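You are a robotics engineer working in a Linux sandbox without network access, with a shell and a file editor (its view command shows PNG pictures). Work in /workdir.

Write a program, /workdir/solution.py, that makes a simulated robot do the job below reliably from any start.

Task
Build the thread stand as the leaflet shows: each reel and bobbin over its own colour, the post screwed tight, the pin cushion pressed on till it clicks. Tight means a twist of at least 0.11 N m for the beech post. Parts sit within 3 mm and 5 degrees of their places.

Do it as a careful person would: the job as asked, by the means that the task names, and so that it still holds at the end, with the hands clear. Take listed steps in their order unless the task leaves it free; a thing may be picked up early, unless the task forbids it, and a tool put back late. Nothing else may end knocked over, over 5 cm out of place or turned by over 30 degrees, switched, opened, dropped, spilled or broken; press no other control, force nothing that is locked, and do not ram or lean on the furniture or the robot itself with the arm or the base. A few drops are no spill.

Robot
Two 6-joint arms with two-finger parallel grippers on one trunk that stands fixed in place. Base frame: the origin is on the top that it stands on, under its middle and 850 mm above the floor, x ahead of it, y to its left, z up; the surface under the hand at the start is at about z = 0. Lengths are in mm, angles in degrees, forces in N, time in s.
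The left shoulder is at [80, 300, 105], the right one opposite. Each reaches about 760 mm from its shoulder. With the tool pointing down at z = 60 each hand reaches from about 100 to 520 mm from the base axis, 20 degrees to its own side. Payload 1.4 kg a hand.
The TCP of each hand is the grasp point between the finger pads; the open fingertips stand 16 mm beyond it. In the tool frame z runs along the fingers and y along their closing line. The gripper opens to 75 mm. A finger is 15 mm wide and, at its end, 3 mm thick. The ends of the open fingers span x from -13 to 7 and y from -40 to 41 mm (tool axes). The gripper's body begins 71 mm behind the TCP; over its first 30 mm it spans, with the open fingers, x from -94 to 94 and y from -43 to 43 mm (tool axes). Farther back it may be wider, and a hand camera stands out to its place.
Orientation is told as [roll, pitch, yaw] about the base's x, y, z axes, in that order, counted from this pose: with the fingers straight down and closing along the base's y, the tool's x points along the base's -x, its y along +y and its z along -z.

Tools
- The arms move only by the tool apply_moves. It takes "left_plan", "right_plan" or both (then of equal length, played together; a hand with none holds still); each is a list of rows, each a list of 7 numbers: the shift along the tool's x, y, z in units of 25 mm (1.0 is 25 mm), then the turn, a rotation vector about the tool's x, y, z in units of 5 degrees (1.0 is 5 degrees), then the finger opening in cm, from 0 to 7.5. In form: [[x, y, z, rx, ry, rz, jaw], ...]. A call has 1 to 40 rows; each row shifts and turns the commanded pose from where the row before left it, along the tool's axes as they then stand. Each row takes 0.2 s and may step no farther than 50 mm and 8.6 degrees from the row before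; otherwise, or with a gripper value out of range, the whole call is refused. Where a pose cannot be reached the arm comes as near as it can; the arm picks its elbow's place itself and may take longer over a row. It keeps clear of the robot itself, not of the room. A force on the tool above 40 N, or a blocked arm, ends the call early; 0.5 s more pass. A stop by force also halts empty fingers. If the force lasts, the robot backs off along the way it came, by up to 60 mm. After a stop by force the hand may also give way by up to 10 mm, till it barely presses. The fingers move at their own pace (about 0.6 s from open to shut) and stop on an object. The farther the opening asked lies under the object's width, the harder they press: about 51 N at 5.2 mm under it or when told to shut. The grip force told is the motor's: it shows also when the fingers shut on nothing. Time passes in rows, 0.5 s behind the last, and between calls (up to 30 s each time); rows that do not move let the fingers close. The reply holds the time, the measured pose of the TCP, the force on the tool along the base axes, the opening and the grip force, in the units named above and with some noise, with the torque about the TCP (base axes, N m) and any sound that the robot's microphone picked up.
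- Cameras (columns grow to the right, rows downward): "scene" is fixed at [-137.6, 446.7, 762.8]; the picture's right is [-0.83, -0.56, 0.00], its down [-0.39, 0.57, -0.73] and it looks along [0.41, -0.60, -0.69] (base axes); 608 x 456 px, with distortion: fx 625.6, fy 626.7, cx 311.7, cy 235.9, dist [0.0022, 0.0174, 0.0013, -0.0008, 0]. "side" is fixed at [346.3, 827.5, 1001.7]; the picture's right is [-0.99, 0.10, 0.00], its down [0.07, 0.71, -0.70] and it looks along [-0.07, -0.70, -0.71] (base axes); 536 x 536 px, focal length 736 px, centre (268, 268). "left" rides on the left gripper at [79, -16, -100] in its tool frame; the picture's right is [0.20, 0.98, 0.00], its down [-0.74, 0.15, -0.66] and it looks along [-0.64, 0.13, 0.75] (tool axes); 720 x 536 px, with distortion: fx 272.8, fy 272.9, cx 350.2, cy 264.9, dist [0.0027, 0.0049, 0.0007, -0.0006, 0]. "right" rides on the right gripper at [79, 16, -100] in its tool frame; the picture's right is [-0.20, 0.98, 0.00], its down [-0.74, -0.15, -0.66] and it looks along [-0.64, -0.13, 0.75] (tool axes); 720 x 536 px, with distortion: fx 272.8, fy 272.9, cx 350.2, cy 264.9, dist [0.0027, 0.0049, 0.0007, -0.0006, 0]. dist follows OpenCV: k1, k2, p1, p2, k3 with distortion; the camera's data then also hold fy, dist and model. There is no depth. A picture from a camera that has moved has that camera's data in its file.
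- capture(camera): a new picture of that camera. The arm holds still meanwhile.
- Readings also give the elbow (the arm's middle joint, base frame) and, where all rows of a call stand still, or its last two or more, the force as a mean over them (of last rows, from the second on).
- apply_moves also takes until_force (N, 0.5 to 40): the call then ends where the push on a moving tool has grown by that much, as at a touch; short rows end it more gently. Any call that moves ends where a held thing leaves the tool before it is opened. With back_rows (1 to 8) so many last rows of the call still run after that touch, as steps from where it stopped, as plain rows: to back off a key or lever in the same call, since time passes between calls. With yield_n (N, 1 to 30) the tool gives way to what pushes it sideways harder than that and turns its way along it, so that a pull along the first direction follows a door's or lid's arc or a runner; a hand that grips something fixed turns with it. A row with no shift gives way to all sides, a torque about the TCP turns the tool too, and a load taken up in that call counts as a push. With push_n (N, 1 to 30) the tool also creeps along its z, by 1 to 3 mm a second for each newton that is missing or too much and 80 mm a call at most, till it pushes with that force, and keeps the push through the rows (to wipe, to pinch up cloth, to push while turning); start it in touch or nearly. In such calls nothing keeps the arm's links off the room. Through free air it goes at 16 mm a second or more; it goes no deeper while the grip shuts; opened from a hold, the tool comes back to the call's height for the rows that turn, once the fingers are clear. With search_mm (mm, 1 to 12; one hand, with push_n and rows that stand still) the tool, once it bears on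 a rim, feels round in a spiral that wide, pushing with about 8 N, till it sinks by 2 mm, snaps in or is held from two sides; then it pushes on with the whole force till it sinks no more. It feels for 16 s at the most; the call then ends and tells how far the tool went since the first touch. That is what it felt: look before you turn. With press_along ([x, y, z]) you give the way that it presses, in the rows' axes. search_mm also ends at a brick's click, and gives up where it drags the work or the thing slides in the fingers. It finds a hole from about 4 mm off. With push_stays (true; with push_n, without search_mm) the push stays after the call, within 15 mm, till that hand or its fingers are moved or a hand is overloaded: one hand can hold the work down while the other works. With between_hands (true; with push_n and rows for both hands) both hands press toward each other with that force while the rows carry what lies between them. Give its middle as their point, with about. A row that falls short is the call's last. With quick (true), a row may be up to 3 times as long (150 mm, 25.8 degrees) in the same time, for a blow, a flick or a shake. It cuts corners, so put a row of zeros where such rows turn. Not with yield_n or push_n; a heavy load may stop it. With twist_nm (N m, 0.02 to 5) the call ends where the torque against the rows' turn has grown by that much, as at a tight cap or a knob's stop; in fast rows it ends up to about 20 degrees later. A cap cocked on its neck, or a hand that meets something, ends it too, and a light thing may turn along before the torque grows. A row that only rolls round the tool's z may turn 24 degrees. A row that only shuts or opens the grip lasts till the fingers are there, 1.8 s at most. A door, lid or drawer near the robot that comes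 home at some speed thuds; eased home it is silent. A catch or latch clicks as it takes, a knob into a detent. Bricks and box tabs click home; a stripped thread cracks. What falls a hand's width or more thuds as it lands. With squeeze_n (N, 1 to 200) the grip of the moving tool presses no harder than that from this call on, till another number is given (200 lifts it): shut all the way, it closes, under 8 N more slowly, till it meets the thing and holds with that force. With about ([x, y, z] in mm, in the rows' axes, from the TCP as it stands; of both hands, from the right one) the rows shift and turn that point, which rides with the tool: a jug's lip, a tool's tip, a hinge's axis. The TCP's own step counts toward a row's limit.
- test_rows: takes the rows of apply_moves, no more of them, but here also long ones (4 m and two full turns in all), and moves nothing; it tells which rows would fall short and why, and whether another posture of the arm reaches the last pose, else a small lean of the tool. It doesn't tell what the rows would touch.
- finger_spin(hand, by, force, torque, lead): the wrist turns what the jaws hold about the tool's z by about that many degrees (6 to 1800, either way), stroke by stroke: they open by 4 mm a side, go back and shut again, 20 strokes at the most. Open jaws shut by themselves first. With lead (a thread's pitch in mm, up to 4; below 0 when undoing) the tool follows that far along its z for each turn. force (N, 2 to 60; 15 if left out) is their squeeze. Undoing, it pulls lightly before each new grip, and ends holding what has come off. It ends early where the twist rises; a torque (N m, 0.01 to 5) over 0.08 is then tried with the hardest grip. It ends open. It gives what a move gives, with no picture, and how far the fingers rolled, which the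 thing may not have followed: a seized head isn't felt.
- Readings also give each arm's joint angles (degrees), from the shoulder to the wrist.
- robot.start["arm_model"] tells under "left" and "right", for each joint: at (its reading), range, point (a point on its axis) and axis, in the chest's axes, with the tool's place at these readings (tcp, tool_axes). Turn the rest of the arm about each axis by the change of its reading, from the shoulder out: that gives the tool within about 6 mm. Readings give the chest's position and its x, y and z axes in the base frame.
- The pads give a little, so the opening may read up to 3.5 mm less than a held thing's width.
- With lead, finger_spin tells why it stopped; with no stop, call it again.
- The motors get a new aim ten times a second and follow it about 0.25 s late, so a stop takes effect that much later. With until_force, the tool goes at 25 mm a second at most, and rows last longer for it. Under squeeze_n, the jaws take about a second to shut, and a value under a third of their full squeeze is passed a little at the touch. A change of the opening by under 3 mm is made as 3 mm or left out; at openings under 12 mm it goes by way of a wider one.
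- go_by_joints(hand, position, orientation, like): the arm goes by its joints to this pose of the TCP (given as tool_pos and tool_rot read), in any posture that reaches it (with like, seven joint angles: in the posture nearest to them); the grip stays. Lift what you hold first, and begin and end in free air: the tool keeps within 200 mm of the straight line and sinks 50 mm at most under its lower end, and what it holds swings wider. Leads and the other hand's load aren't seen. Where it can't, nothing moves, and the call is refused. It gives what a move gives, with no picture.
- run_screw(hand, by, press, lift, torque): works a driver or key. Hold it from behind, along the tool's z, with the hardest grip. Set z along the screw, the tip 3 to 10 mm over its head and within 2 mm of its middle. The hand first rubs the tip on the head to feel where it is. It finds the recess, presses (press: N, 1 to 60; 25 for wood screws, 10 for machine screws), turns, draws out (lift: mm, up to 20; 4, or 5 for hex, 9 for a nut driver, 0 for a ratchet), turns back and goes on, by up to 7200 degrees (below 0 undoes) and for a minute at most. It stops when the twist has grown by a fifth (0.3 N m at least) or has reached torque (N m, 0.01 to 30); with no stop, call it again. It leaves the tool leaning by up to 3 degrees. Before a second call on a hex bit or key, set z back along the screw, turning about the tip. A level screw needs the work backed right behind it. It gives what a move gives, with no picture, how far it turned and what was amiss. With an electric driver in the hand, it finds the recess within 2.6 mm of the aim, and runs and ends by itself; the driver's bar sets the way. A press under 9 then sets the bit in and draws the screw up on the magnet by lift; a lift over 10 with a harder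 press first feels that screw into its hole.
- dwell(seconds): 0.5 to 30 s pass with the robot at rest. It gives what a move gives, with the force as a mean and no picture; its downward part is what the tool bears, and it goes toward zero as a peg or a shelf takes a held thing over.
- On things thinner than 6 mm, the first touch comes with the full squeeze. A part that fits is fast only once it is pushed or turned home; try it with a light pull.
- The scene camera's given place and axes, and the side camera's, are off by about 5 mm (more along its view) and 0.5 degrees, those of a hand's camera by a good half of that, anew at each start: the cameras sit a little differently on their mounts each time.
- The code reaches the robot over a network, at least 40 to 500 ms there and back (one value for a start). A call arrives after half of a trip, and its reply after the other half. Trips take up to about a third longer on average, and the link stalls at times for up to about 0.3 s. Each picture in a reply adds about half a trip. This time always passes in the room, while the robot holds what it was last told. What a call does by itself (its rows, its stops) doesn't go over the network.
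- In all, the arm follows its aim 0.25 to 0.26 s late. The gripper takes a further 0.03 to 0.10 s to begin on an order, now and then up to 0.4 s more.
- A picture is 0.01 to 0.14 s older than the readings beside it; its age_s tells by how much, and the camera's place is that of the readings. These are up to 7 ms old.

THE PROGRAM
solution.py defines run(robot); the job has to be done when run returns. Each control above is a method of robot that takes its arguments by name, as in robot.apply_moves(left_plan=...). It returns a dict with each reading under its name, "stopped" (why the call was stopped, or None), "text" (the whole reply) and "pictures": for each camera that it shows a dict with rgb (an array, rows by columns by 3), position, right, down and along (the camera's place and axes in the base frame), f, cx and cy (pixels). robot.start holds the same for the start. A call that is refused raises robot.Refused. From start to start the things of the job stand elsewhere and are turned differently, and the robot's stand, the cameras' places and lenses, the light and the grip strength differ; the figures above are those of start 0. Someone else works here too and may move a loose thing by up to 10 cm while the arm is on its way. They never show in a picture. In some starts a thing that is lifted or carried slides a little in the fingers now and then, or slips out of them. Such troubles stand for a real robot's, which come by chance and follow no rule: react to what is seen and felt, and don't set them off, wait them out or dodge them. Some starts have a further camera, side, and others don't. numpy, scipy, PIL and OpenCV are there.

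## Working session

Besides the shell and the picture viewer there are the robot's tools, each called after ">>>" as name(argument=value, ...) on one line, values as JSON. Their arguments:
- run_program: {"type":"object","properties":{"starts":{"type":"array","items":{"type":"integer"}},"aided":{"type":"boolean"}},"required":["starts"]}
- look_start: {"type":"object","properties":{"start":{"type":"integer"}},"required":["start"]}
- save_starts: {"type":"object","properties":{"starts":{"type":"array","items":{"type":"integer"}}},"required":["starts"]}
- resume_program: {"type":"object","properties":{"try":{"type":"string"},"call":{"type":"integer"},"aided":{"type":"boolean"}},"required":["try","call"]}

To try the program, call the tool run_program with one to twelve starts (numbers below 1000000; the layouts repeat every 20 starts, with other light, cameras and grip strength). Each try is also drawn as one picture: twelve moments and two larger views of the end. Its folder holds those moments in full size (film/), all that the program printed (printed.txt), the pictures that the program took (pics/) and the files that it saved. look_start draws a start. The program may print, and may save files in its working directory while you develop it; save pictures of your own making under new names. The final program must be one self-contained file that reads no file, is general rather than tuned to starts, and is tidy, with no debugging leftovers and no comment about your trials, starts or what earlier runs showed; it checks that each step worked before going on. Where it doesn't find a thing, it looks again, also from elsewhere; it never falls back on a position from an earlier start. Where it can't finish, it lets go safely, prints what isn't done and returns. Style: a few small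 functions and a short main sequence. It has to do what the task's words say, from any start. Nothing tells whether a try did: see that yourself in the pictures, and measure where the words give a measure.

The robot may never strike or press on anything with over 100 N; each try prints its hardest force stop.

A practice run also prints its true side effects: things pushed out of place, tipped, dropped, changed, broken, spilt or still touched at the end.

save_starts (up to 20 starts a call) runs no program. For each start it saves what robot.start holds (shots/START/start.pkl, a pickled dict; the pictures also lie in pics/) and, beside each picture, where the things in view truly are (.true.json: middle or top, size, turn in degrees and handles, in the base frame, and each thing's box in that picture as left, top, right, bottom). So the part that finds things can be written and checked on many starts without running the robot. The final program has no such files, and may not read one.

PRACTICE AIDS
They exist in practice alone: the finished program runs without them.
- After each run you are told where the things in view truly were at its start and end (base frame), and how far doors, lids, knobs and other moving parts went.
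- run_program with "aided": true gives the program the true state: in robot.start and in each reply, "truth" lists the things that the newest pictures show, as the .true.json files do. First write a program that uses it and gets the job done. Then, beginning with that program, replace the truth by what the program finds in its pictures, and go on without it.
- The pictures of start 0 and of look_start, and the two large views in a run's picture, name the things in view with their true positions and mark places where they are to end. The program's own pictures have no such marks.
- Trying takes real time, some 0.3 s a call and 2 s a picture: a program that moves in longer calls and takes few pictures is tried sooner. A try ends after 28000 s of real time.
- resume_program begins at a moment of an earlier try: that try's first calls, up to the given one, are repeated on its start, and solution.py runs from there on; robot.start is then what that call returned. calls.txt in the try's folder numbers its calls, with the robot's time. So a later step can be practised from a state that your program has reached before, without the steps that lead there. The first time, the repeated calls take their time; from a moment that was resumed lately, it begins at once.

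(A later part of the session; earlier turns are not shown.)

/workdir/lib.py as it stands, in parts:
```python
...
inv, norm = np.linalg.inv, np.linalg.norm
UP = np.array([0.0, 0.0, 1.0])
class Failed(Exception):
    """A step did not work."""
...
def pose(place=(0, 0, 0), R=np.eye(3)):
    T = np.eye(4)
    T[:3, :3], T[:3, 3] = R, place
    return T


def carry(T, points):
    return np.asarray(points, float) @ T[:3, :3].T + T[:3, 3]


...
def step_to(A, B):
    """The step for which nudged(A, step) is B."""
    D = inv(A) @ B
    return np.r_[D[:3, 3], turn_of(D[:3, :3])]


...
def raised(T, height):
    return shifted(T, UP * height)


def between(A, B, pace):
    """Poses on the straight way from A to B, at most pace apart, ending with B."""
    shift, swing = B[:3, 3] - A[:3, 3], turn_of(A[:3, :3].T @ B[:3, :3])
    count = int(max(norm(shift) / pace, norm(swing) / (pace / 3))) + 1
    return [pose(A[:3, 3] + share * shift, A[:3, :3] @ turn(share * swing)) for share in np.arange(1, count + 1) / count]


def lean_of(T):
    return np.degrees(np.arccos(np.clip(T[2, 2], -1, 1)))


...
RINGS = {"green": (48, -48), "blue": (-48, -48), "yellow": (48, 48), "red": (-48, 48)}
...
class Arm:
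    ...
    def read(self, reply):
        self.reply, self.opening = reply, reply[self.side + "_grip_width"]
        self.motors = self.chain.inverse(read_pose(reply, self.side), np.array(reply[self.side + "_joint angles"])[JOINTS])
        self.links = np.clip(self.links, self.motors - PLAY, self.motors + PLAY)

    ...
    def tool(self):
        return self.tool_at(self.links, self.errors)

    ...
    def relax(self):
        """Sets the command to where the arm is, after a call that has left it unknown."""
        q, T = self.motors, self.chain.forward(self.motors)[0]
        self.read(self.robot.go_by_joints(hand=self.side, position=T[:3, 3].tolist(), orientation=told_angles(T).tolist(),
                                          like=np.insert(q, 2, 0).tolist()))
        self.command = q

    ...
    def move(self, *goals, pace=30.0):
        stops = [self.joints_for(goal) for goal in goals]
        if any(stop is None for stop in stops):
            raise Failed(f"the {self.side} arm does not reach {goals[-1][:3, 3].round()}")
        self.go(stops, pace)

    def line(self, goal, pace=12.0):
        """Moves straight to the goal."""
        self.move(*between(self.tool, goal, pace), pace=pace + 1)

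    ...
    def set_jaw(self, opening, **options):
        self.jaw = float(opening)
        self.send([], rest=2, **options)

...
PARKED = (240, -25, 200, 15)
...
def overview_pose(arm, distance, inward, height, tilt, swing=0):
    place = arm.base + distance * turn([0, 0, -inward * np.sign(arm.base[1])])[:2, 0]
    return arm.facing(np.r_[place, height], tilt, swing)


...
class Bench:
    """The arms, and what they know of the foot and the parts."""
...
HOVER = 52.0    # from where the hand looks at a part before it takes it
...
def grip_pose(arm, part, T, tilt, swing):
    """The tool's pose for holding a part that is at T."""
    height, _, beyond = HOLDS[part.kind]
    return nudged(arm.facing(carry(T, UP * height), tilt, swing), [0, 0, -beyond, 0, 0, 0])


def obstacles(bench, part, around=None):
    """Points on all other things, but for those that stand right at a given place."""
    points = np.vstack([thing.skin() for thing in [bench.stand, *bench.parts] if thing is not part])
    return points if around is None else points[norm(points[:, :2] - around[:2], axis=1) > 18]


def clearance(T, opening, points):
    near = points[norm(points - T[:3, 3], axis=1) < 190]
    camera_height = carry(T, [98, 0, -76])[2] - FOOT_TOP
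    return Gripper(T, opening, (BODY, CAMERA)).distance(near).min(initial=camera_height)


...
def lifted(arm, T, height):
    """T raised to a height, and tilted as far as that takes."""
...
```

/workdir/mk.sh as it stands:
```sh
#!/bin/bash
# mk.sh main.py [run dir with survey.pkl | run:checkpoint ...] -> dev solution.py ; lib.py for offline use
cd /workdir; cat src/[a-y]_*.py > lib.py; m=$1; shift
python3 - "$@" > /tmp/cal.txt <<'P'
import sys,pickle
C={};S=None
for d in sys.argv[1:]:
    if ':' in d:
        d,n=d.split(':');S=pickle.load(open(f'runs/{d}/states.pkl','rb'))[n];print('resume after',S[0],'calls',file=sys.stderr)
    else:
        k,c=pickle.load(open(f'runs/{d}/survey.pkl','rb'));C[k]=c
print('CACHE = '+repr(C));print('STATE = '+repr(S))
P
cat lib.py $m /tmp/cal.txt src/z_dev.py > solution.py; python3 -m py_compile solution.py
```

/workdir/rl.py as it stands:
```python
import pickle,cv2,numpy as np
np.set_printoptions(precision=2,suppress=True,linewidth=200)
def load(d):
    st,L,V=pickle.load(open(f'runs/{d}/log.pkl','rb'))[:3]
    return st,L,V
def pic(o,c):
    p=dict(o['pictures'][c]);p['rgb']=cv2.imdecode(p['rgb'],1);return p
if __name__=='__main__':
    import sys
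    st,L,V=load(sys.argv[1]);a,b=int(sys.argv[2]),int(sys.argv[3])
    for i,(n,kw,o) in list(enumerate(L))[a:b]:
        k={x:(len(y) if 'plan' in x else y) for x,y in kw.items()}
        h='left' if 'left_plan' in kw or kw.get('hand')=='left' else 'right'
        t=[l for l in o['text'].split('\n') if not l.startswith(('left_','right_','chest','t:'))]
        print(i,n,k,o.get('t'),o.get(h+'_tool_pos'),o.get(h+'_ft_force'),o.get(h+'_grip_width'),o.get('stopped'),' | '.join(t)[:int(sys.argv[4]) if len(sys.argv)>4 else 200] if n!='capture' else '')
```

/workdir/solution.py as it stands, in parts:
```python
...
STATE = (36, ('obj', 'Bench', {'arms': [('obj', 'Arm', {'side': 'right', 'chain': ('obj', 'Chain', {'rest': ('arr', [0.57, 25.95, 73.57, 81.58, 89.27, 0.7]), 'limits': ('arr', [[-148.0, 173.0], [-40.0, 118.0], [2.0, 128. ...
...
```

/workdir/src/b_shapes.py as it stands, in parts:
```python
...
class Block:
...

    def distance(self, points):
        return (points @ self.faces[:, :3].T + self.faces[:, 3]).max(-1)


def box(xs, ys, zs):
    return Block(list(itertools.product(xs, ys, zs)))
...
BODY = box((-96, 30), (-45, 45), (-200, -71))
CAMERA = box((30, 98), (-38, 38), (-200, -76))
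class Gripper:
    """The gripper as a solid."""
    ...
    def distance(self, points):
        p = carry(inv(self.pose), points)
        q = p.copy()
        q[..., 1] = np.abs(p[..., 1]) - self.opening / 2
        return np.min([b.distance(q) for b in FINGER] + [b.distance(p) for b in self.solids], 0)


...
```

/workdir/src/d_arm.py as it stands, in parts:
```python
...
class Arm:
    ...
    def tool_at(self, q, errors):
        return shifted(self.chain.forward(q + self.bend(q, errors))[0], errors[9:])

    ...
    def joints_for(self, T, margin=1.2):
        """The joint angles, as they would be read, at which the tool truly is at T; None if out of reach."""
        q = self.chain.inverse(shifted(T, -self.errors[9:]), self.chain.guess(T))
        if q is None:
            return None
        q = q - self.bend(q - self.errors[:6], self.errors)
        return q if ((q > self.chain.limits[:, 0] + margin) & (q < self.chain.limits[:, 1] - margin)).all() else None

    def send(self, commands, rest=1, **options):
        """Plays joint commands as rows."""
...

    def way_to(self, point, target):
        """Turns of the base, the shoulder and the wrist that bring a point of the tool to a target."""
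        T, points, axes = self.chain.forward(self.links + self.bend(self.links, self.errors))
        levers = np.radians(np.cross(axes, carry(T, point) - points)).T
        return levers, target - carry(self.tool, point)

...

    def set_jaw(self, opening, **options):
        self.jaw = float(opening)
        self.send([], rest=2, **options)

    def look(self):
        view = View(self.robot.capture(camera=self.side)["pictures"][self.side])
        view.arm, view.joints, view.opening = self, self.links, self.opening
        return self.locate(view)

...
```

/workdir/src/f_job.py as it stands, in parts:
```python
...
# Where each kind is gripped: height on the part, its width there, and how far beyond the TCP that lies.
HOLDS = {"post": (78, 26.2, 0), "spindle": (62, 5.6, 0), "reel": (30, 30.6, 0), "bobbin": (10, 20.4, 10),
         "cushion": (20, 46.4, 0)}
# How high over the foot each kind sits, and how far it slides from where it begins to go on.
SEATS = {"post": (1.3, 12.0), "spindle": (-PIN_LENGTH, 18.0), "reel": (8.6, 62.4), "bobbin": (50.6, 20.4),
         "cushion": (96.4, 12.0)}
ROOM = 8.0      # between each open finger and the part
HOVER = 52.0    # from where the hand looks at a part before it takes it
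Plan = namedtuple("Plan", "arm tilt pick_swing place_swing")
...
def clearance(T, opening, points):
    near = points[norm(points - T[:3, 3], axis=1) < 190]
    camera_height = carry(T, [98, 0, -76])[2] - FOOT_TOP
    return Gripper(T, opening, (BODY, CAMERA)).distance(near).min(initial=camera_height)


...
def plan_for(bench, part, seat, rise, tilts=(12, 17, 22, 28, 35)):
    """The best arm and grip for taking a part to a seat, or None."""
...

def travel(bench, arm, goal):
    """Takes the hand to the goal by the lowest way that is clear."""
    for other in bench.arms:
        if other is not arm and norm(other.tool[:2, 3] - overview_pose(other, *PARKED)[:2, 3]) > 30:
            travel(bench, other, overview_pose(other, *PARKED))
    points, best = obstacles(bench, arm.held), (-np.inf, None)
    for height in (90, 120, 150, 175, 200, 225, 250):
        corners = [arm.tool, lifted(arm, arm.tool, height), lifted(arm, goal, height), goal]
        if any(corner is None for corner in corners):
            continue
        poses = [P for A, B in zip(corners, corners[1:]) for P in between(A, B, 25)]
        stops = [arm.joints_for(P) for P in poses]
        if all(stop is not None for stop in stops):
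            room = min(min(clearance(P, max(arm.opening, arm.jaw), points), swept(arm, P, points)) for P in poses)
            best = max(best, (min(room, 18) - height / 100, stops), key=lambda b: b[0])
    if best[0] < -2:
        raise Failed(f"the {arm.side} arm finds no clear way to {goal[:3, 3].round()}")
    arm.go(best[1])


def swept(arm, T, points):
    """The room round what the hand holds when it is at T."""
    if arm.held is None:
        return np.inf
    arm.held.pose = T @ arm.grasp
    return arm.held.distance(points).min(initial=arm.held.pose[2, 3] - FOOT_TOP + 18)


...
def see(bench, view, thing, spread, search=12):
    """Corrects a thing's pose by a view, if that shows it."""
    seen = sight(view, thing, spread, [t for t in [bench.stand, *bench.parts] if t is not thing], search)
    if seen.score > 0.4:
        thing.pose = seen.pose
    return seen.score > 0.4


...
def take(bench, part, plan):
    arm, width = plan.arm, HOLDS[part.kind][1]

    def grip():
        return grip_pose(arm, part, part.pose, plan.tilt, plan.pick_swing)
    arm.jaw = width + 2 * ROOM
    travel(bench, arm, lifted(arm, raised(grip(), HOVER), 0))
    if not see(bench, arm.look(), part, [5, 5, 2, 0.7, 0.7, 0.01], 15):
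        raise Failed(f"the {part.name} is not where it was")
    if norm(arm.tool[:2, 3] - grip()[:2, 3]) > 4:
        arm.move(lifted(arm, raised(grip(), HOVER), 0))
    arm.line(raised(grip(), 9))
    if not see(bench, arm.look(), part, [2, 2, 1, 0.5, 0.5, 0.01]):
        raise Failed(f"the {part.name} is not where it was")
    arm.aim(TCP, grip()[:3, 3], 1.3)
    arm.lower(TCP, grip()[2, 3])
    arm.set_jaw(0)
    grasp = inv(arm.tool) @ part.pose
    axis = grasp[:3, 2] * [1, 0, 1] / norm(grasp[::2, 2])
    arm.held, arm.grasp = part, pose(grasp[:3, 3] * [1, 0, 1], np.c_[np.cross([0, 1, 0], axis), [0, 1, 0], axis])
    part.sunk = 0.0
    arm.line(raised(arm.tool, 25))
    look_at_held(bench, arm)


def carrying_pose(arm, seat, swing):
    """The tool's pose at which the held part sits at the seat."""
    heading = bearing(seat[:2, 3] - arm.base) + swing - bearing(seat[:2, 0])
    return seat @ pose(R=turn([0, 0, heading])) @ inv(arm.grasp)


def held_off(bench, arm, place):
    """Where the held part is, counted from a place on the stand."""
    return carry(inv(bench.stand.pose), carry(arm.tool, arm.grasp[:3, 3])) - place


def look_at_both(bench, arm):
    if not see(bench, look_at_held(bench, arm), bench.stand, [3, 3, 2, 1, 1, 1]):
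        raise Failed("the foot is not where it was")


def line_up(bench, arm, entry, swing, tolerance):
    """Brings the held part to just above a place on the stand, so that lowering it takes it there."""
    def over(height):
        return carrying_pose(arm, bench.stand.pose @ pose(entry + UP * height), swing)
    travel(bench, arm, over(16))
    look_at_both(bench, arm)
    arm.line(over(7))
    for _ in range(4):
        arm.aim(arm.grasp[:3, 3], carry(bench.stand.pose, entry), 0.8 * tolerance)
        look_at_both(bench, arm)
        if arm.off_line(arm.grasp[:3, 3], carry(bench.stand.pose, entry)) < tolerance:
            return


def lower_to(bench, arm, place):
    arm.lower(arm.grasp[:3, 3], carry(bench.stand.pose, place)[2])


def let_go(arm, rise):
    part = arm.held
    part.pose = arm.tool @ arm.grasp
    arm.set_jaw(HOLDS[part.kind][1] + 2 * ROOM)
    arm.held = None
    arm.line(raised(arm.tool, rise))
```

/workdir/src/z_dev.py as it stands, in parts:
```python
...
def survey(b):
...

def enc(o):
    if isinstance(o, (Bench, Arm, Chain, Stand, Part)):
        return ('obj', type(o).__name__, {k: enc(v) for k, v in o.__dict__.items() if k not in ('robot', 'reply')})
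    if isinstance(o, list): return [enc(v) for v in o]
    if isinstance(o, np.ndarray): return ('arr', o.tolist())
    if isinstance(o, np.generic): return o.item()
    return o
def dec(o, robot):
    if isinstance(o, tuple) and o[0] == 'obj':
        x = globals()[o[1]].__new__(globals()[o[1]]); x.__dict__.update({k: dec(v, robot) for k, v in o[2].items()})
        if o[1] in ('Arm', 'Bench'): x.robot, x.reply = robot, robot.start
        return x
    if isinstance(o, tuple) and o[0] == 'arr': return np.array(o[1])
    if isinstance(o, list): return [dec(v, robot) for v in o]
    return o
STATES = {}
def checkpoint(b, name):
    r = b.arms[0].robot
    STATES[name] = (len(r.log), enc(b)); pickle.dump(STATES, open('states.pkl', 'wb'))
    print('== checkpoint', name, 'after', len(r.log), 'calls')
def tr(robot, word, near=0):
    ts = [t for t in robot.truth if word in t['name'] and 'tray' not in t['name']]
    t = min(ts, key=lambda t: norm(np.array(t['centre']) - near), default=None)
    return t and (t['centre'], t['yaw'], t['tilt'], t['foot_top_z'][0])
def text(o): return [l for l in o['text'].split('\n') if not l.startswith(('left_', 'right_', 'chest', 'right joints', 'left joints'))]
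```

```bash
cd /workdir && cut -c1-900 runs/010_start17/printed.txt
```

```text
[-0.7  -1.17 -0.86  0.86 -1.15  1.73  0.11  0.4   0.18  0.02 -1.11 -0.19] [-0.06 -0.06 -1.  ] [295.23 -53.06 114.07] [295.98 -51.83  27.16]
 see 1 foot 0.99 277 [ 0.  -0.1  0.3 -0.1  0.1]
 see 1 wood post 0.81 137 [-0.5 -0.5  1.5 -0.2 -0.2]
[[ 1.   -0.   -0.   -0.48]
 [ 0.    1.    0.   -0.45]
 [ 0.   -0.    1.    7.18]
 [ 0.    0.    0.    1.  ]]
[-0. -0. -1.] [296.38 -52.55 110.82] [296.23 -52.25 111.51] [47.28 26.17 74.98 77.51 91.16 -1.83]
[-0.02 -0.02 -1.  ] [296.86 -44.87  79.41] [40.83 21.16 89.24 69.6  91.36 73.23] ['t: 137.1', 'fingers rolled: 1000.0', 'strokes: 7']
([300.0, -50.0, 84.0], -46.0, 0, 30.0) ([300.0, -50.0, 21.0], -90.0, 0, 0.0)
{'stopped': None, 'text': 't: 137.1\nleft_tool_pos: [277.5, 405.5, 200.4]\nleft_tool_rot: [-0.1, -15.2, 24.0]\nleft_ft_force: [-0.4, -0.1, 0.4]\nleft_mean force: [-0.09, -0.2, 0.0]\nleft_ft_torque: [-0.01, 0.03, 0.01]\nleft_grip_width: 42.4\nleft_gripper_force: 0.1\nleft_joint angles: [-25.9, -8.4, 0.0, 94.2, 79.0, 89.4, -1.9]\nleft_elbow: [42.9, 292.0, 366.1]\nright_tool_pos: [302.1, -40.2, 80.5]\nright_tool_rot: [-0.4, -1.3, -32.4]\nright_ft_force: [2.0, 0.1, -0.5]\nright_mean force: [1.79, 0.75, 0.21]\nright_ft_torque: [-0.01, -0.01, 0.02]\nright_grip_width: 40.9\nright_gripper_force: 0.0\nright_joint angles: [40.8, 21.1, 0.0, 89.4, 69.5, 91.3, 73.2]\nright_elbow: [147.0, -225.1, 351.3]\nchest position: [-0.1, 0.0, 104.7]\nchest axes: [[1.0, 0.0, 0.0], [0.0, 1.0, 0.0], [0.0, 0.0, 1.0]]\nfingers rolled: 1000.0\nstrokes: 7', 't': 137.1, 'left_tool_pos': [277.5, 405.5, 200.4], 'left_tool
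```

View /workdir/runs/010_start17/film.png

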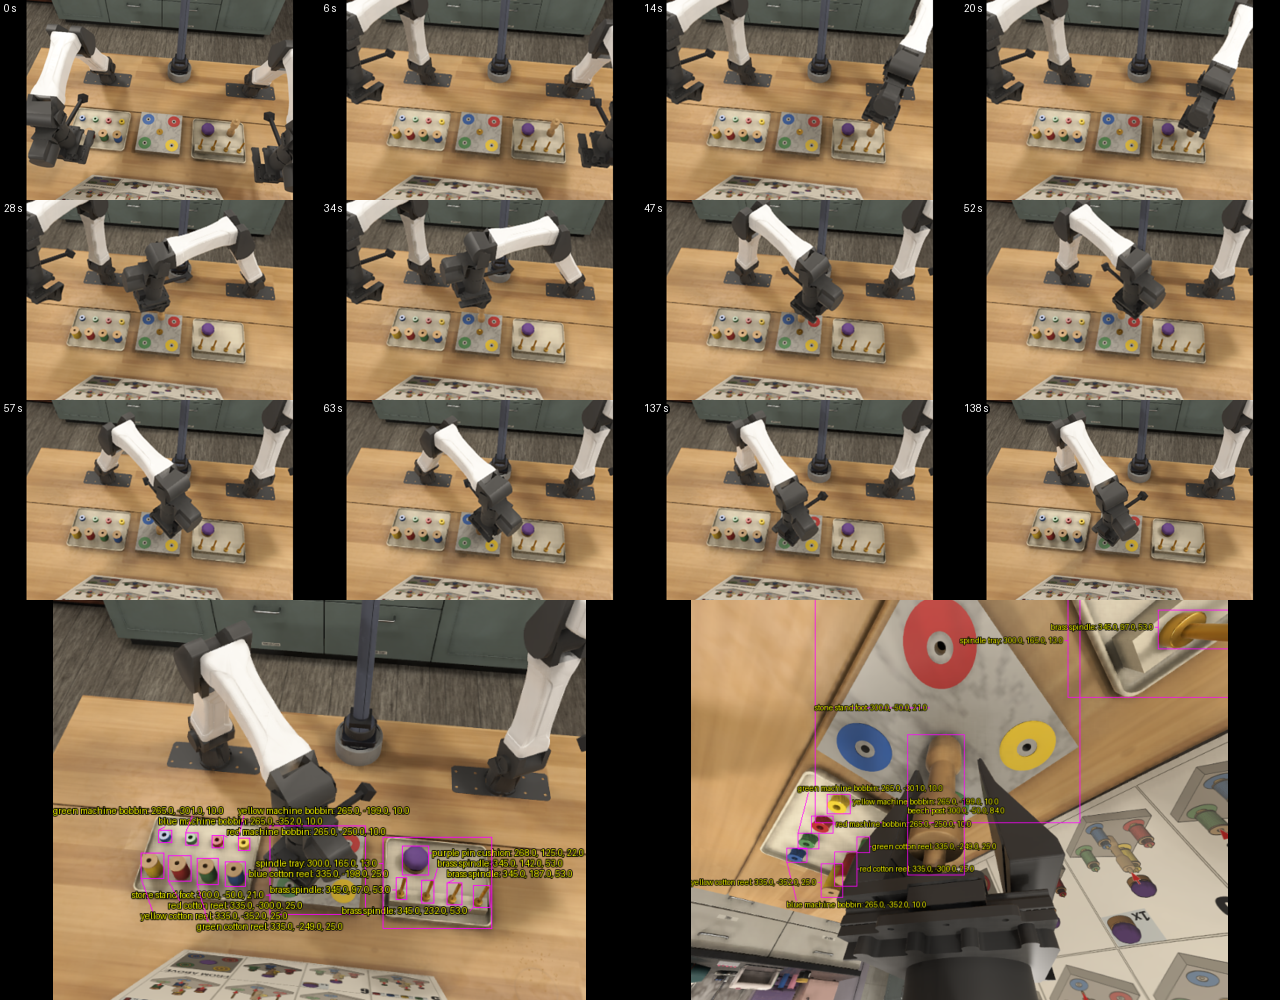

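```bash
cd /workdir && cat > x6.py <<'E'
VERBOSE = True
def run(robot):
    b = dec(STATE[1], robot); arm = b.arms[0]
    post = [p for p in b.parts if p.kind == 'post'][0]; arm.held = post
    arm.set_jaw(42); arm.held = None
    post.pose = b.stand.pose @ pose(UP * 6)
    g = grip_pose(arm, post, post.pose, 0, 0)
    for i, (by, shut, kw) in enumerate([(360, 0, dict(lead=1.0)), (360, 1, dict(lead=1.0)), (360, 0, {}), (150, 0, dict(lead=1.0)), (360, 0, dict(lead=1.0)), (360, 0, dict(lead=1.0)), (360, 0, dict(lead=1.0))]):
        arm.jaw = 42
        arm.line(raised(g, 15)); arm.line(g)
        if shut: arm.set_jaw(0)
        p = arm.tool[:3, 3]; t = arm.reply['t']
        arm.read(robot.finger_spin(hand=arm.side, by=by, force=20, torque=0.2, **kw))
        print(by, shut, kw, arm.tool[:3, 2], arm.tool[:3, 3] - p, arm.motors[5].round(), round(arm.reply['t'] - t), arm.reply['stopped'], text(arm.reply)[1:], tr(robot, 'post')[1:], tr(robot, 'foot')[:2])
        arm.relax()
E
./mk.sh x6.py 009_start17:on_stud
```

```text
resume after 36 calls
```

>>> resume_program(try="009_start17", call=36, aided=true)

```text
start 17: the program ran to its end; ended at 322 s after 30 calls; force stops 0; side effects: none; picture: runs/011_start17/film.png
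truly, at the start (base frame, mm): stone stand foot middle [300.0, -50.0, 21.0], turned -90.0 degrees; brass spindle middle [345.0, 232.0, 53.0], turned -90.0 degrees; red cotton reel middle [335.0, -300.0, 25.0], turned -90.0 degrees; red machine bobbin middle [265.0, -250.0, 10.0], turned -90.0 degrees; brass spindle middle [345.0, 187.0, 53.0], turned -90.0 degrees; blue cotton reel middle [335.0, -198.0, 25.0], turned -90.0 degrees; blue machine bobbin middle [265.0, -352.0, 10.0], turned -90.0 degrees; brass spindle middle [345.0, 143.0, 53.0], turned -90.0 degrees; yellow cotton reel middle [335.0, -352.0, 25.0], turned -90.0 degrees; yellow machine bobbin middle [265.0, -199.0, 10.0], turned -90.0 degrees; brass spindle middle [345.0, 97.0, 53.0], turned -90.0 degrees; green cotton reel middle [335.0, -249.0, 25.0], turned -90.0 degrees; green machine bobbin middle [265.0, -301.0, 10.0], turned -90.0 degrees; beech post middle [268.0, 210.0, 58.0], turned -90.0 degrees; purple pin cushion middle [268.0, 125.0, 22.0], turned -90.0 degrees; reel tray middle [300.0, -275.0, 6.0], turned -90.0 degrees
truly, at the end (base frame, mm): stone stand foot middle [300.0, -50.0, 21.0], turned -90.0 degrees; brass spindle middle [345.0, 232.0, 53.0], turned -90.0 degrees; red cotton reel middle [335.0, -300.0, 25.0], turned -90.0 degrees; red machine bobbin middle [265.0, -250.0, 10.0], turned -90.0 degrees; brass spindle middle [345.0, 187.0, 53.0], turned -90.0 degrees; blue cotton reel middle [335.0, -198.0, 25.0], turned -90.0 degrees; blue machine bobbin middle [265.0, -352.0, 10.0], turned -90.0 degrees; brass spindle middle [345.0, 142.0, 53.0], turned -90.0 degrees; yellow cotton reel middle [335.0, -352.0, 25.0], turned -90.0 degrees; yellow machine bobbin middle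 [265.0, -199.0, 10.0], turned -90.0 degrees; brass spindle middle [345.0, 97.0, 53.0], turned -90.0 degrees; green cotton reel middle [335.0, -249.0, 25.0], turned -90.0 degrees; green machine bobbin middle [265.0, -301.0, 10.0], turned -90.0 degrees; beech post middle [300.0, -50.0, 83.0], turned -136.0 degrees; purple pin cushion middle [268.0, 125.0, 22.0], turned -90.0 degrees; spindle tray middle [300.0, 165.0, 13.0], turned -90.0 degrees
360 0 {'lead': 1.0} [ 0.01  0.01 -1.  ] [ 1.29  4.69 -8.44] -9.0 32 None ['fingers rolled: 360.0', 'strokes: 4'] (-128.0, 0, 32.0) ([300.0, -50.0, 21.0], -90.0)
360 1 {'lead': 1.0} [ 0.02  0.   -1.  ] [ 1.23  3.83 -9.72] -9.0 30 None ['fingers rolled: 360.0', 'strokes: 4'] (-117.0, 0, 31.0) ([300.0, -50.0, 21.0], -90.0)
360 0 {} [ 0.01  0.   -1.  ] [ 1.35  4.36 -9.88] -9.0 31 None ['fingers rolled: 360.0', 'strokes: 4'] (-108.0, 0, 30.0) ([300.0, -50.0, 21.0], -90.0)
150 0 {'lead': 1.0} [ 0.01  0.01 -1.  ] [-1.14  2.62  1.06] 22.0 18 None ['fingers rolled: 150.0', 'strokes: 3'] (106.0, 0, 30.0) ([300.0, -50.0, 21.0], -90.0)
360 0 {'lead': 1.0} [ 0.03  0.02 -1.  ] [  2.05   3.19 -10.84] 15.0 81 the twist at the wrist rose to the torque asked for ['fingers rolled: 253.0', 'strokes: 8', 'stopped: the twist at the wrist rose to the torque asked for'] (-136.0, 0, 29.0) ([300.0, -50.0, 21.0], -90.0)
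360 0 {'lead': 1.0} [-0.01  0.   -1.  ] [-1.76  0.46 -6.61] 20.0 15 the twist at the wrist rose to the torque asked for ['fingers rolled: 4.0', 'strokes: 2', 'stopped: the twist at the wrist rose to the torque asked for'] (-136.0, 0, 29.0) ([300.0, -50.0, 21.0], -90.0)
360 0 {'lead': 1.0} [ 0.  0. -1.] [ 0.46  1.26 -3.9 ] 19.0 15 the twist at the wrist rose to the torque asked for ['fingers rolled: 4.0', 'strokes: 2', 'stopped: the twist at the wrist rose to the torque asked for'] (-136.0, 0, 29.0) ([300.0, -50.0, 21.0], -90.0)
```

```bash
cd /workdir && python3 - <<'E'
def sub(f,a,b):
    s=open(f).read(); assert s.count(a)==1,(f,a,s.count(a)); open(f,'w').write(s.replace(a,b))
f='src/d_arm.py'
sub(f,'''    def way_to(self''','''    def poise(self, goal, height):
        """Moves straight to where the shoulder alone has that height left to lower the tool to the goal."""
        q = self.joints_for(goal)
        if q is None:
            raise Failed(f"the {self.side} arm does not reach {goal[:3, 3].round()}")
        q[1] -= np.degrees(height / norm(goal[:2, 3] - self.base))
        self.line(self.tool_at(q, self.errors))

    def way_to(self''')
sub(f,'''    def set_jaw(self, opening, **options):
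        self.jaw = float(opening)
        self.send([], rest=2, **options)
''','''    def set_jaw(self, opening):
        self.jaw = float(opening)
        self.send([], rest=2)

    def spin(self, angle, torque, pitch):
        """Screws on what stands between the fingers; tells how far it turned and whether it got tight."""
        reply = self.robot.finger_spin(hand=self.side, by=angle, force=20, torque=torque, lead=pitch)
        self.read(reply)
        self.relax()
        return reply["fingers rolled"], "torque asked for" in reply["text"]

    def press(self, force):
        """Presses straight down; tells whether something clicked."""
        reply = self.robot.apply_moves(**{self.side + "_plan": [[0.0] * 6 + [self.jaw / 10]] * 10}, push_n=force,
                                       press_along=(-UP @ self.tool[:3, :3]).tolist())
        self.read(reply)
        self.relax()
        return "click" in reply["text"]
''')
f='src/f_job.py'
sub(f,'arm.line(raised(grip(), 9))','arm.poise(grip(), 9)')
sub(f,'''    travel(bench, arm, over(16))
    look_at_both(bench, arm)
    arm.line(over(7))''','''    travel(bench, arm, over(18))
    look_at_both(bench, arm)
    arm.poise(over(0), 6)''')
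sub(f,'"bobbin": (10, 20.4, 10)','"bobbin": (9, 20.4, 10)')
sub(f,'"post": (1.3, 12.0)','"post": (1.6, 11.7)')
sub(f,'"cushion": (96.4, 12.0)','"cushion": (96.7, 12.0)')
E
cat > src/g_steps.py <<'E'


# ---------------------------------------------------------------- the steps

TWIST = 0.18        # N m, with a margin over the 0.11 that count as tight
PITCH = 1.0
RELAY = np.array([-52.0, 0.0, 0.0])     # free spot on the foot at which one hand leaves the post for the other
STEPS = [("post", None)] + [(kind, ring) for kind in ("spindle", "reel", "bobbin")
                            for ring in ("green", "yellow", "blue", "red")] + [("cushion", None)]


def seat_of(kind, ring):
    return np.array([*RINGS.get(ring, (0, 0)), SEATS[kind][0]])


def start_on(bench, part, plan, seat):
    """Takes a part and lowers it until it has begun to go on its seat."""
    arm, entry = plan.arm, seat + UP * SEATS[part.kind][1]
    take(bench, part, plan)
    for _ in range(4):
        line_up(bench, arm, entry, plan.place_swing, 1.2 if part.kind in ("reel", "bobbin") else 0.7)
        print('lined', held_off(bench, arm, entry), round(lean_of(inv(bench.stand.pose) @ arm.tool @ arm.grasp), 1))
        lower_to(bench, arm, entry - UP * 6)
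        look_at_both(bench, arm)
        print('lowered', held_off(bench, arm, entry))
        if held_off(bench, arm, entry)[2] < -2.5:
            return
        arm.line(raised(arm.tool, 14))
    raise Failed(f"the {part.name} does not go on")


def slide_home(bench, plan, seat):
    arm = plan.arm
    arm.poise(carrying_pose(arm, bench.stand.pose @ pose(seat), plan.place_swing), 5)
    lower_to(bench, arm, seat - UP * 2)
    print('home', held_off(bench, arm, seat), arm.reply[arm.side + '_ft_force'])


def hand_over(bench, post):
    spot = bench.stand.pose @ pose(RELAY)
    plan = plan_for(bench, post, spot, 25)
    take(bench, post, plan)
    travel(bench, plan.arm, carrying_pose(plan.arm, raised(spot, 18), plan.place_swing))
    look_at_both(bench, plan.arm)
    slide_home(bench, plan, RELAY)
    let_go(plan.arm, 50)


def screw_tight(bench, post, plan, seat):
    arm = plan.arm
    let_go(arm, 15)
    for _ in range(10):
        post.pose = bench.stand.pose @ pose(seat + UP * 2)
        grip = grip_pose(arm, post, post.pose, 0, 0)
        arm.line(raised(grip, 18))
        view = arm.look()
        if not (see(bench, view, bench.stand, [3, 3, 2, 1, 1, 1]) and see(bench, view, post, [2, 2, 3, 1, 1, 0.01])):
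            raise Failed("the post is not on its stud")
        arm.line(raised(grip_pose(arm, post, bench.stand.pose @ pose(seat), 0, 0), 5))
        rolled, tight = arm.spin(360, TWIST, PITCH)
        print('spin', rolled, tight, carry(inv(bench.stand.pose), post.pose[:3, 3]))
        if tight and rolled < 20:
            arm.line(raised(arm.tool, 25))
            return
    raise Failed("the post does not get tight")


def confirm(bench, arm, part, seat):
    view = arm.look()
    see(bench, view, bench.stand, [3, 3, 2, 1, 1, 1])
    part.pose, part.sunk = bench.stand.pose @ pose(seat), max(-seat[2], 0)
    if not see(bench, view, part, [2, 2, 3, 2, 2, 0.01], 8):
        raise Failed(f"the {part.name} is not on its seat")
    print('confirm', part.name, step_to(bench.stand.pose @ pose(seat), part.pose))
    part.pose = pose(seat)
    bench.parts.remove(part)
    bench.stand.parts.append(part)


def mount(bench, kind, ring):
    seat = seat_of(kind, ring)
    parts = [p for p in bench.parts if p.kind == kind and (kind not in ("reel", "bobbin") or p.colour == ring)]
    part = min(parts, key=lambda p: p.pose[1, 3])
    rise = SEATS[kind][1] + 18
    if kind == "post":
        plan = plan_for(bench, part, bench.stand.pose @ pose(seat), rise, [0])
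        if plan is None:
            hand_over(bench, part)
            plan = plan_for(bench, part, bench.stand.pose @ pose(seat), rise, [0])
    else:
        plan = plan_for(bench, part, bench.stand.pose @ pose(seat), rise)
    print(kind, ring, plan.arm.side, plan[1:])
    start_on(bench, part, plan, seat)
    if kind == "post":
        screw_tight(bench, part, plan, seat)
    else:
        if kind == "cushion":
            checkpoint(bench, 'press')
            print(plan.arm.press(25), text(plan.arm.robot.log[-2][2]), held_off(bench, plan.arm, seat))
        else:
            slide_home(bench, plan, seat)
        let_go(plan.arm, 30)
    confirm(bench, plan.arm, part, seat)
E
cat > x7.py <<'E'
VERBOSE = True
def run(robot):
    if STATE: b = dec(STATE[1], robot)
    else: b = Bench(robot); b.survey()
    for kind, ring in STEPS[len(b.stand.parts):]:
        mount(b, kind, ring)
        print(tr(robot, kind, b.stand.pose[:3, 3] + seat_of(kind, ring)), tr(robot, 'foot'))
        checkpoint(b, str(len(b.stand.parts)))
    for a in b.arms: travel(b, a, overview_pose(a, *PARKED))
E
./mk.sh x7.py 006_start17
```

```text
(no output)
```

>>> run_program(starts=[17], aided=true)

```text
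start 17: the program ran to its end; ended at 276 s after 73 calls; force stops 0; side effects: ts post is still touched; picture: runs/012_start17/film.png
truly, at the start (base frame, mm): stone stand foot middle [300.0, -50.0, 21.0], turned -90.0 degrees; brass spindle middle [345.0, 232.0, 53.0], turned -90.0 degrees; red cotton reel middle [335.0, -300.0, 25.0], turned -90.0 degrees; red machine bobbin middle [265.0, -250.0, 10.0], turned -90.0 degrees; brass spindle middle [345.0, 187.0, 53.0], turned -90.0 degrees; blue cotton reel middle [335.0, -198.0, 25.0], turned -90.0 degrees; blue machine bobbin middle [265.0, -352.0, 10.0], turned -90.0 degrees; brass spindle middle [345.0, 143.0, 53.0], turned -90.0 degrees; yellow cotton reel middle [335.0, -352.0, 25.0], turned -90.0 degrees; yellow machine bobbin middle [265.0, -199.0, 10.0], turned -90.0 degrees; brass spindle middle [345.0, 97.0, 53.0], turned -90.0 degrees; green cotton reel middle [335.0, -249.0, 25.0], turned -90.0 degrees; green machine bobbin middle [265.0, -301.0, 10.0], turned -90.0 degrees; beech post middle [268.0, 210.0, 58.0], turned -90.0 degrees; purple pin cushion middle [268.0, 125.0, 22.0], turned -90.0 degrees; reel tray middle [300.0, -275.0, 6.0], turned -90.0 degrees
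truly, at the end (base frame, mm): stone stand foot middle [347.0, 94.0, 39.0], turned -78.0 degrees; brass spindle middle [338.0, 314.0, 52.0], turned -81.0 degrees; red cotton reel middle [335.0, -300.0, 25.0], turned -90.0 degrees; red machine bobbin middle [265.0, -250.0, 10.0], turned -90.0 degrees; brass spindle middle [346.0, 269.0, 52.0], turned -80.0 degrees; blue cotton reel middle [335.0, -198.0, 25.0], turned -90.0 degrees; blue machine bobbin middle [265.0, -352.0, 10.0], turned -90.0 degrees; brass spindle middle [353.0, 224.0, 52.0], turned -78.0 degrees; yellow cotton reel middle [335.0, -352.0, 25.0], turned -90.0 degrees; yellow machine bobbin middle [265.0, -199.0, 10.0], turned -90.0 degrees; brass spindle middle [362.0, 181.0, 52.0], turned -72.0 degrees; green cotton reel middle [335.0, -249.0, 25.0], turned -90.0 degrees; green machine bobbin middle [265.0, -301.0, 10.0], turned -90.0 degrees; beech post middle [341.0, 85.0, 100.0], turned -129.0 degrees; purple pin cushion middle [281.0, 192.0, 22.0], turned -80.0 degrees; spindle tray middle [305.0, 239.0, 13.0], turned -80.0 degrees

 see 12 wood post 0.74 114 [ 0.6  0.2  0.   0.3 -0.6]
 see 14 wood post 0.9 110 [-0.9 -0.3 -0.4 -0.2  0.1]
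 see 14 foot 0.99 297 [-0.2  0.4  0.2  0.   0.2]
home [-1.25  1.76  0.24] [0.2, 0.3, 4.2]
post None right (0, 0, 0)
 see 21 wood post 0.72 144 [-0.6 -2.3  1.2 -0.5  0.1]
 see 23 wood post 0.79 143 [-0.5 -0.4  0.7  0.1  0. ]
 see 28 wood post 0.79 119 [ 0.5 -0.5  0.3 -0.6 -0.9]
 see 30 wood post 0.78 119 [ 0.1 -0.  -0.2 -0.1 -0.1]
 see 30 foot 0.99 264 [-1.6  1.5  0.3  0.3  0.1]
 see 34 wood post 0.79 117 [ 0.1 -0.  -0.   0.  -0. ]
 see 34 foot 1.0 245 [ 0.7 -0.7  0.1 -0.  -0.2]
lined [0.03 0.71 2.17] 0.4
 see 36 wood post 0.74 118 [ 1.3 -0.1  0.4 -0.1 -1.2]
 see 36 foot 1.0 255 [-0.3 -0.1 -0.1 -0.   0. ]
lowered [-1.26 -0.98 -5.48]
 see 40 foot 0.99 276 [ 1.   0.1  0.6  0.1 -0. ]
 see 40 wood post 0.78 144 [ 0.1 -0.5  4.6 -0.1  0.1]
spin 360.0 False [-0.92 -0.6   7.6 ]
 see 45 foot 0.99 266 [-0.4  0.1 -0.7 -0.1  0. ]
 see 45 wood post 0.86 136 [-1.  -0.3  2.4 -0.2 -0.2]
spin 360.0 False [-0.6  -0.46  6.74]
 see 50 foot 0.99 276 [-0.3 -0.6 -0.1 -0.   0. ]
 see 50 wood post 0.78 144 [-0.7 -1.   2.  -0.1 -0.2]
spin 360.0 False [-0.37 -0.39  5.67]
 see 55 foot 0.99 272 [ 0.3  0.5 -0.1  0.1 -0.1]
 see 55 wood post 0.78 144 [-0.7 -0.2  1.2 -0.1 -0.1]
spin 360.0 False [-0.94 -0.7   4.92]
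 see 60 foot 1.0 274 [-0.2 -0.4  1.  -0.   0. ]
 see 60 wood post 0.82 136 [-0.7 -0.8  1.3 -0.  -0.2]
spin 35.0 True [-0.53 -0.46  3.94]
 see 65 foot 1.0 277 [-0.3  0.3 -1.  -0.   0. ]
 see 65 wood post 0.81 140 [-1.2 -0.3 -0.7 -0.2  0. ]
spin 6.0 True [-0.83 -0.6   3.86]
 see 70 foot 1.0 280 [-0.8  0.9  0.1  0.   0.1]
 see 70 wood post 0.82 138 [-0.8 -0.4  2.1 -0.1 -0.2]
confirm wood post [-0.78 -0.36  2.14 -0.11 -0.16  0.  ]
([300.0, -50.0, 83.0], -141.0, 0, 29.0) ([300.0, -50.0, 21.0], -90.0, 0, 0.0)
== checkpoint 1 after 71 calls
spindle green right (17, -12, 0)
 see 72 brass spindle 0.0 90 [-0.  0.  0.  0.  0.]
Traceback (most recent call last):
  File "solution.py", line 1230, in run
    _run(tap)
    ~~~~^^^^^
  File "solution.py", line 1167, in run
    mount(b, kind, ring)
    ~~~~~^^^^^^^^^^^^^^^
  File "solution.py", line 1151, in mount
    start_on(bench, part, plan, seat)
    ~~~~~~~~^^^^^^^^^^^^^^^^^^^^^^^^^
  File "solution.py", line 1077, in start_on
    take(bench, part, plan)
    ~~~~^^^^^^^^^^^^^^^^^^^
  File "solution.py", line 1002, in take
    raise Failed(f"the {part.name} is not where it was")
<run_path>.Failed: the brass spindle is not where it was
```

View /workdir/runs/012_start17/film.png

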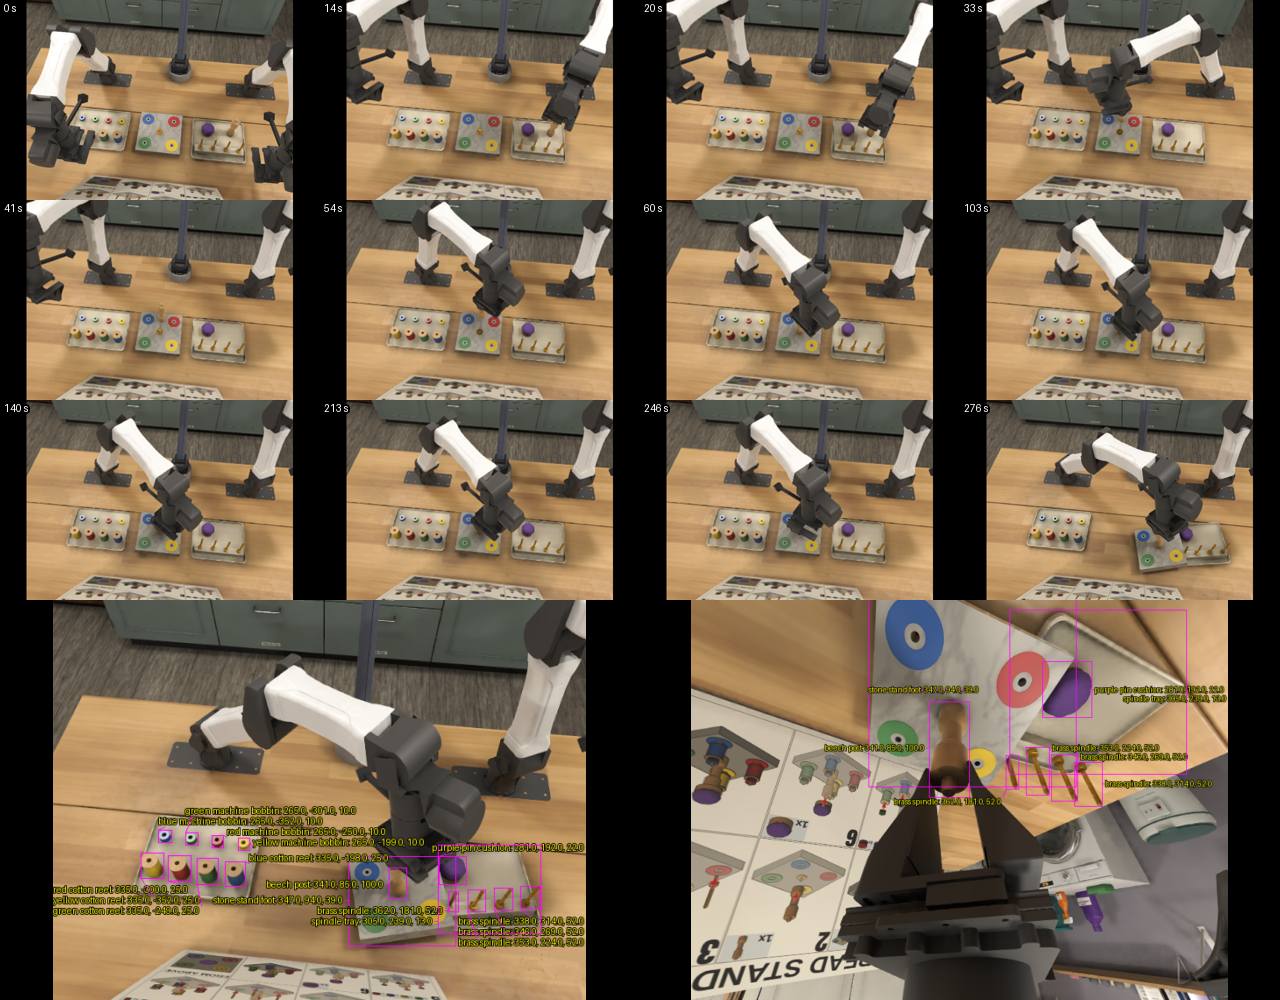

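```bash
cd /workdir && python3 rl.py 012_start17 66 74 100 | cut -c1-200; cat > t.py <<'E'
from lib import *
import pickle
from rl import *
src=open('src/z_dev.py').read();exec(src[src.index('def enc('):src.index('STATES = {}')])
class R: start=None
b=dec(pickle.load(open('runs/012_start17/states.pkl','rb'))['1'][1],R)
arm=b.arms[0];part=min([p for p in b.parts if p.kind=='spindle'],key=lambda p:p.pose[1,3])
goal=raised(grip_pose(arm,part,part.pose,17,-12),HOVER);points=obstacles(b,None);print(arm.tool[:3,3])
for height in (90, 120, 150, 175, 200, 225, 250):
    corners = [arm.tool, lifted(arm, arm.tool, height), lifted(arm, goal, height), goal]
    if any(c is None for c in corners): print(height,[c is None for c in corners]);continue
    poses = [P for A, B in zip(corners, corners[1:]) for P in between(A, B, 25)]
    print(height,np.array([clearance(P,41,points) for P in poses]).round(0),[int(arm.joints_for(P) is None) for P in poses])
E
python3 t.py
```

```text
66 apply_moves {'right_plan': 3} 252.1 [300.3, -47.3, 111.2] [2.4, 3.3, 0.7] 42.0 None right joints allow a turn about the tool's z of: [120.0, -120.0]
67 finger_spin {'hand': 'right', 'by': 360, 'force': 20, 'torque': 0.18, 'lead': 1.0} 266.4 [300.9, -47.0, 106.1] [0.5, 0.8, -0.1] 40.9 the twist at the wrist rose to the torque asked for fingers roll
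68 go_by_joints {'hand': 'right', 'position': [300.89981278468247, -46.99991841464056, 106.10028899310657], 'orientation': [-0.699938406984532, -1.8001557655757365, 39.099976574607894], 'like': [45.96
69 apply_moves {'right_plan': 4} 269.1 [299.8, -48.3, 131.4] [-2.0, -2.4, -1.1] 40.9 None right joints allow a turn about the tool's z of: [110.0, -130.0]
70 capture {'camera': 'right'} None None None None None 
71 apply_moves {'right_plan': 17} 275.0 [334.1, 82.8, 151.3] [-4.3, -8.6, 5.1] 25.8 None right joints allow a turn about the tool's z of: [110.0, -130.0]
72 capture {'camera': 'right'} None None None None None 
[294.32 -53.17 130.42]
90 [ 6.  1. 16. 35. 47. 30. 14. 18. 18.] [0, 0, 0, 0, 0, 0, 0, 0, 0]
120 [ 6.  1. 16. 35. 47. 30. 14. 18. 18.] [0, 0, 0, 0, 0, 0, 0, 0, 0]
150 [10.  8. 20. 39. 55. 46. 40. 33. 21. 18.] [0, 0, 0, 0, 0, 0, 0, 0, 0, 0]
175 [12. 23. 19. 28. 47. 67. 71. 63. 52. 39. 24. 18.] [0, 0, 0, 0, 0, 0, 0, 0, 0, 0, 0, 0]
200 [13. 24. 46. 41. 42. 57. 78. 88. 79. 63. 54. 43. 26. 18.] [0, 0, 0, 0, 0, 0, 0, 0, 0, 0, 0, 0, 0, 0]
225 [ 13.  25.  48.  69.  61.  55.  71.  91. 101.  90.  73.  65.  56.  44.  26.  18.] [0, 0, 0, 0, 0, 0, 0, 0, 0, 0, 0, 0, 0, 0, 0, 0]
250 [ 14.  25.  48.  68.  86.  76.  75.  91. 110. 111.  98.  84.  74.  66.  56.  46.  27.  18.] [0, 0, 0, 0, 0, 0, 0, 0, 0, 0, 0, 0, 0, 0, 0, 0, 0, 0]
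```

```bash
cd /workdir && python3 - <<'E'
def sub(f,a,b):
    s=open(f).read(); assert s.count(a)==1,(f,a,s.count(a)); open(f,'w').write(s.replace(a,b))
f='src/f_job.py';s=open(f).read()
a=s.index('def travel(');b=s.index('def swept(')
s=s[:a]+'''def travel(bench, arm, goal, jaw=None):
    """Takes the hand up, across on the lowest level that is clear, and down to the goal."""
    for other in bench.arms:
        if other is not arm and norm(other.tool[:2, 3] - overview_pose(other, *PARKED)[:2, 3]) > 30:
            travel(bench, other, overview_pose(other, *PARKED))
    points, best, jaw = obstacles(bench, arm.held), (-np.inf, None), arm.jaw if jaw is None else jaw
    for height in range(90, 271, 15):
        corners = [arm.tool, lifted(arm, arm.tool, height), lifted(arm, goal, height), goal]
        if best[0] < WAY_ROOM and all(corner is not None for corner in corners):
            legs = [between(A, B, 22) for A, B in zip(corners, corners[1:])]
            room = min(min(clearance(P, max(arm.opening, jaw), points), swept(arm, P, points))
                       for P in corners[1:2] + legs[1])
            if room > best[0] and all(arm.joints_for(P) is not None for leg in legs for P in leg):
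                best = room, legs
    if best[0] < WAY_ROOM / 2:
        raise Failed(f"the {arm.side} arm finds no clear way to {goal[:3, 3].round()}")
    up, across, down = best[1]
    if up[-1][2, 3] > arm.tool[2, 3] + 2:
        arm.move(*up)
    arm.jaw = jaw
    arm.move(*across, *down)


'''+s[b:]
s=s.replace('''    arm.jaw = width + 2 * ROOM
    travel(bench, arm, lifted(arm, raised(grip(), HOVER), 0))''','''    travel(bench, arm, lifted(arm, raised(grip(), HOVER), 0), width + 2 * ROOM)''')
s=s.replace('''HOVER = 52.0 ''','''WAY_ROOM = 16.0
HOVER = 52.0 ''')
s=s.replace("Gripper(T, opening, (BODY, CAMERA)).distance(near)","Gripper(T, opening, (BODY, CAMERA)).distance(near, gap=False)")
open(f,'w').write(s)
sub('src/b_shapes.py','''    def distance(self, points):
        p = carry(inv(self.pose), points)
        q = p.copy()
        q[..., 1] = np.abs(p[..., 1]) - self.opening / 2
''','''    def distance(self, points, gap=True):
        """Roughly how far the points lie outside; without gap, the room between the fingers counts as filled."""
        p = carry(inv(self.pose), points)
        q = p.copy()
        q[..., 1] = np.maximum(np.abs(p[..., 1]) - self.opening / 2, -np.inf if gap else 0)
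''')
E
./mk.sh x7.py 012_start17:1
```

```text
resume after 71 calls
```

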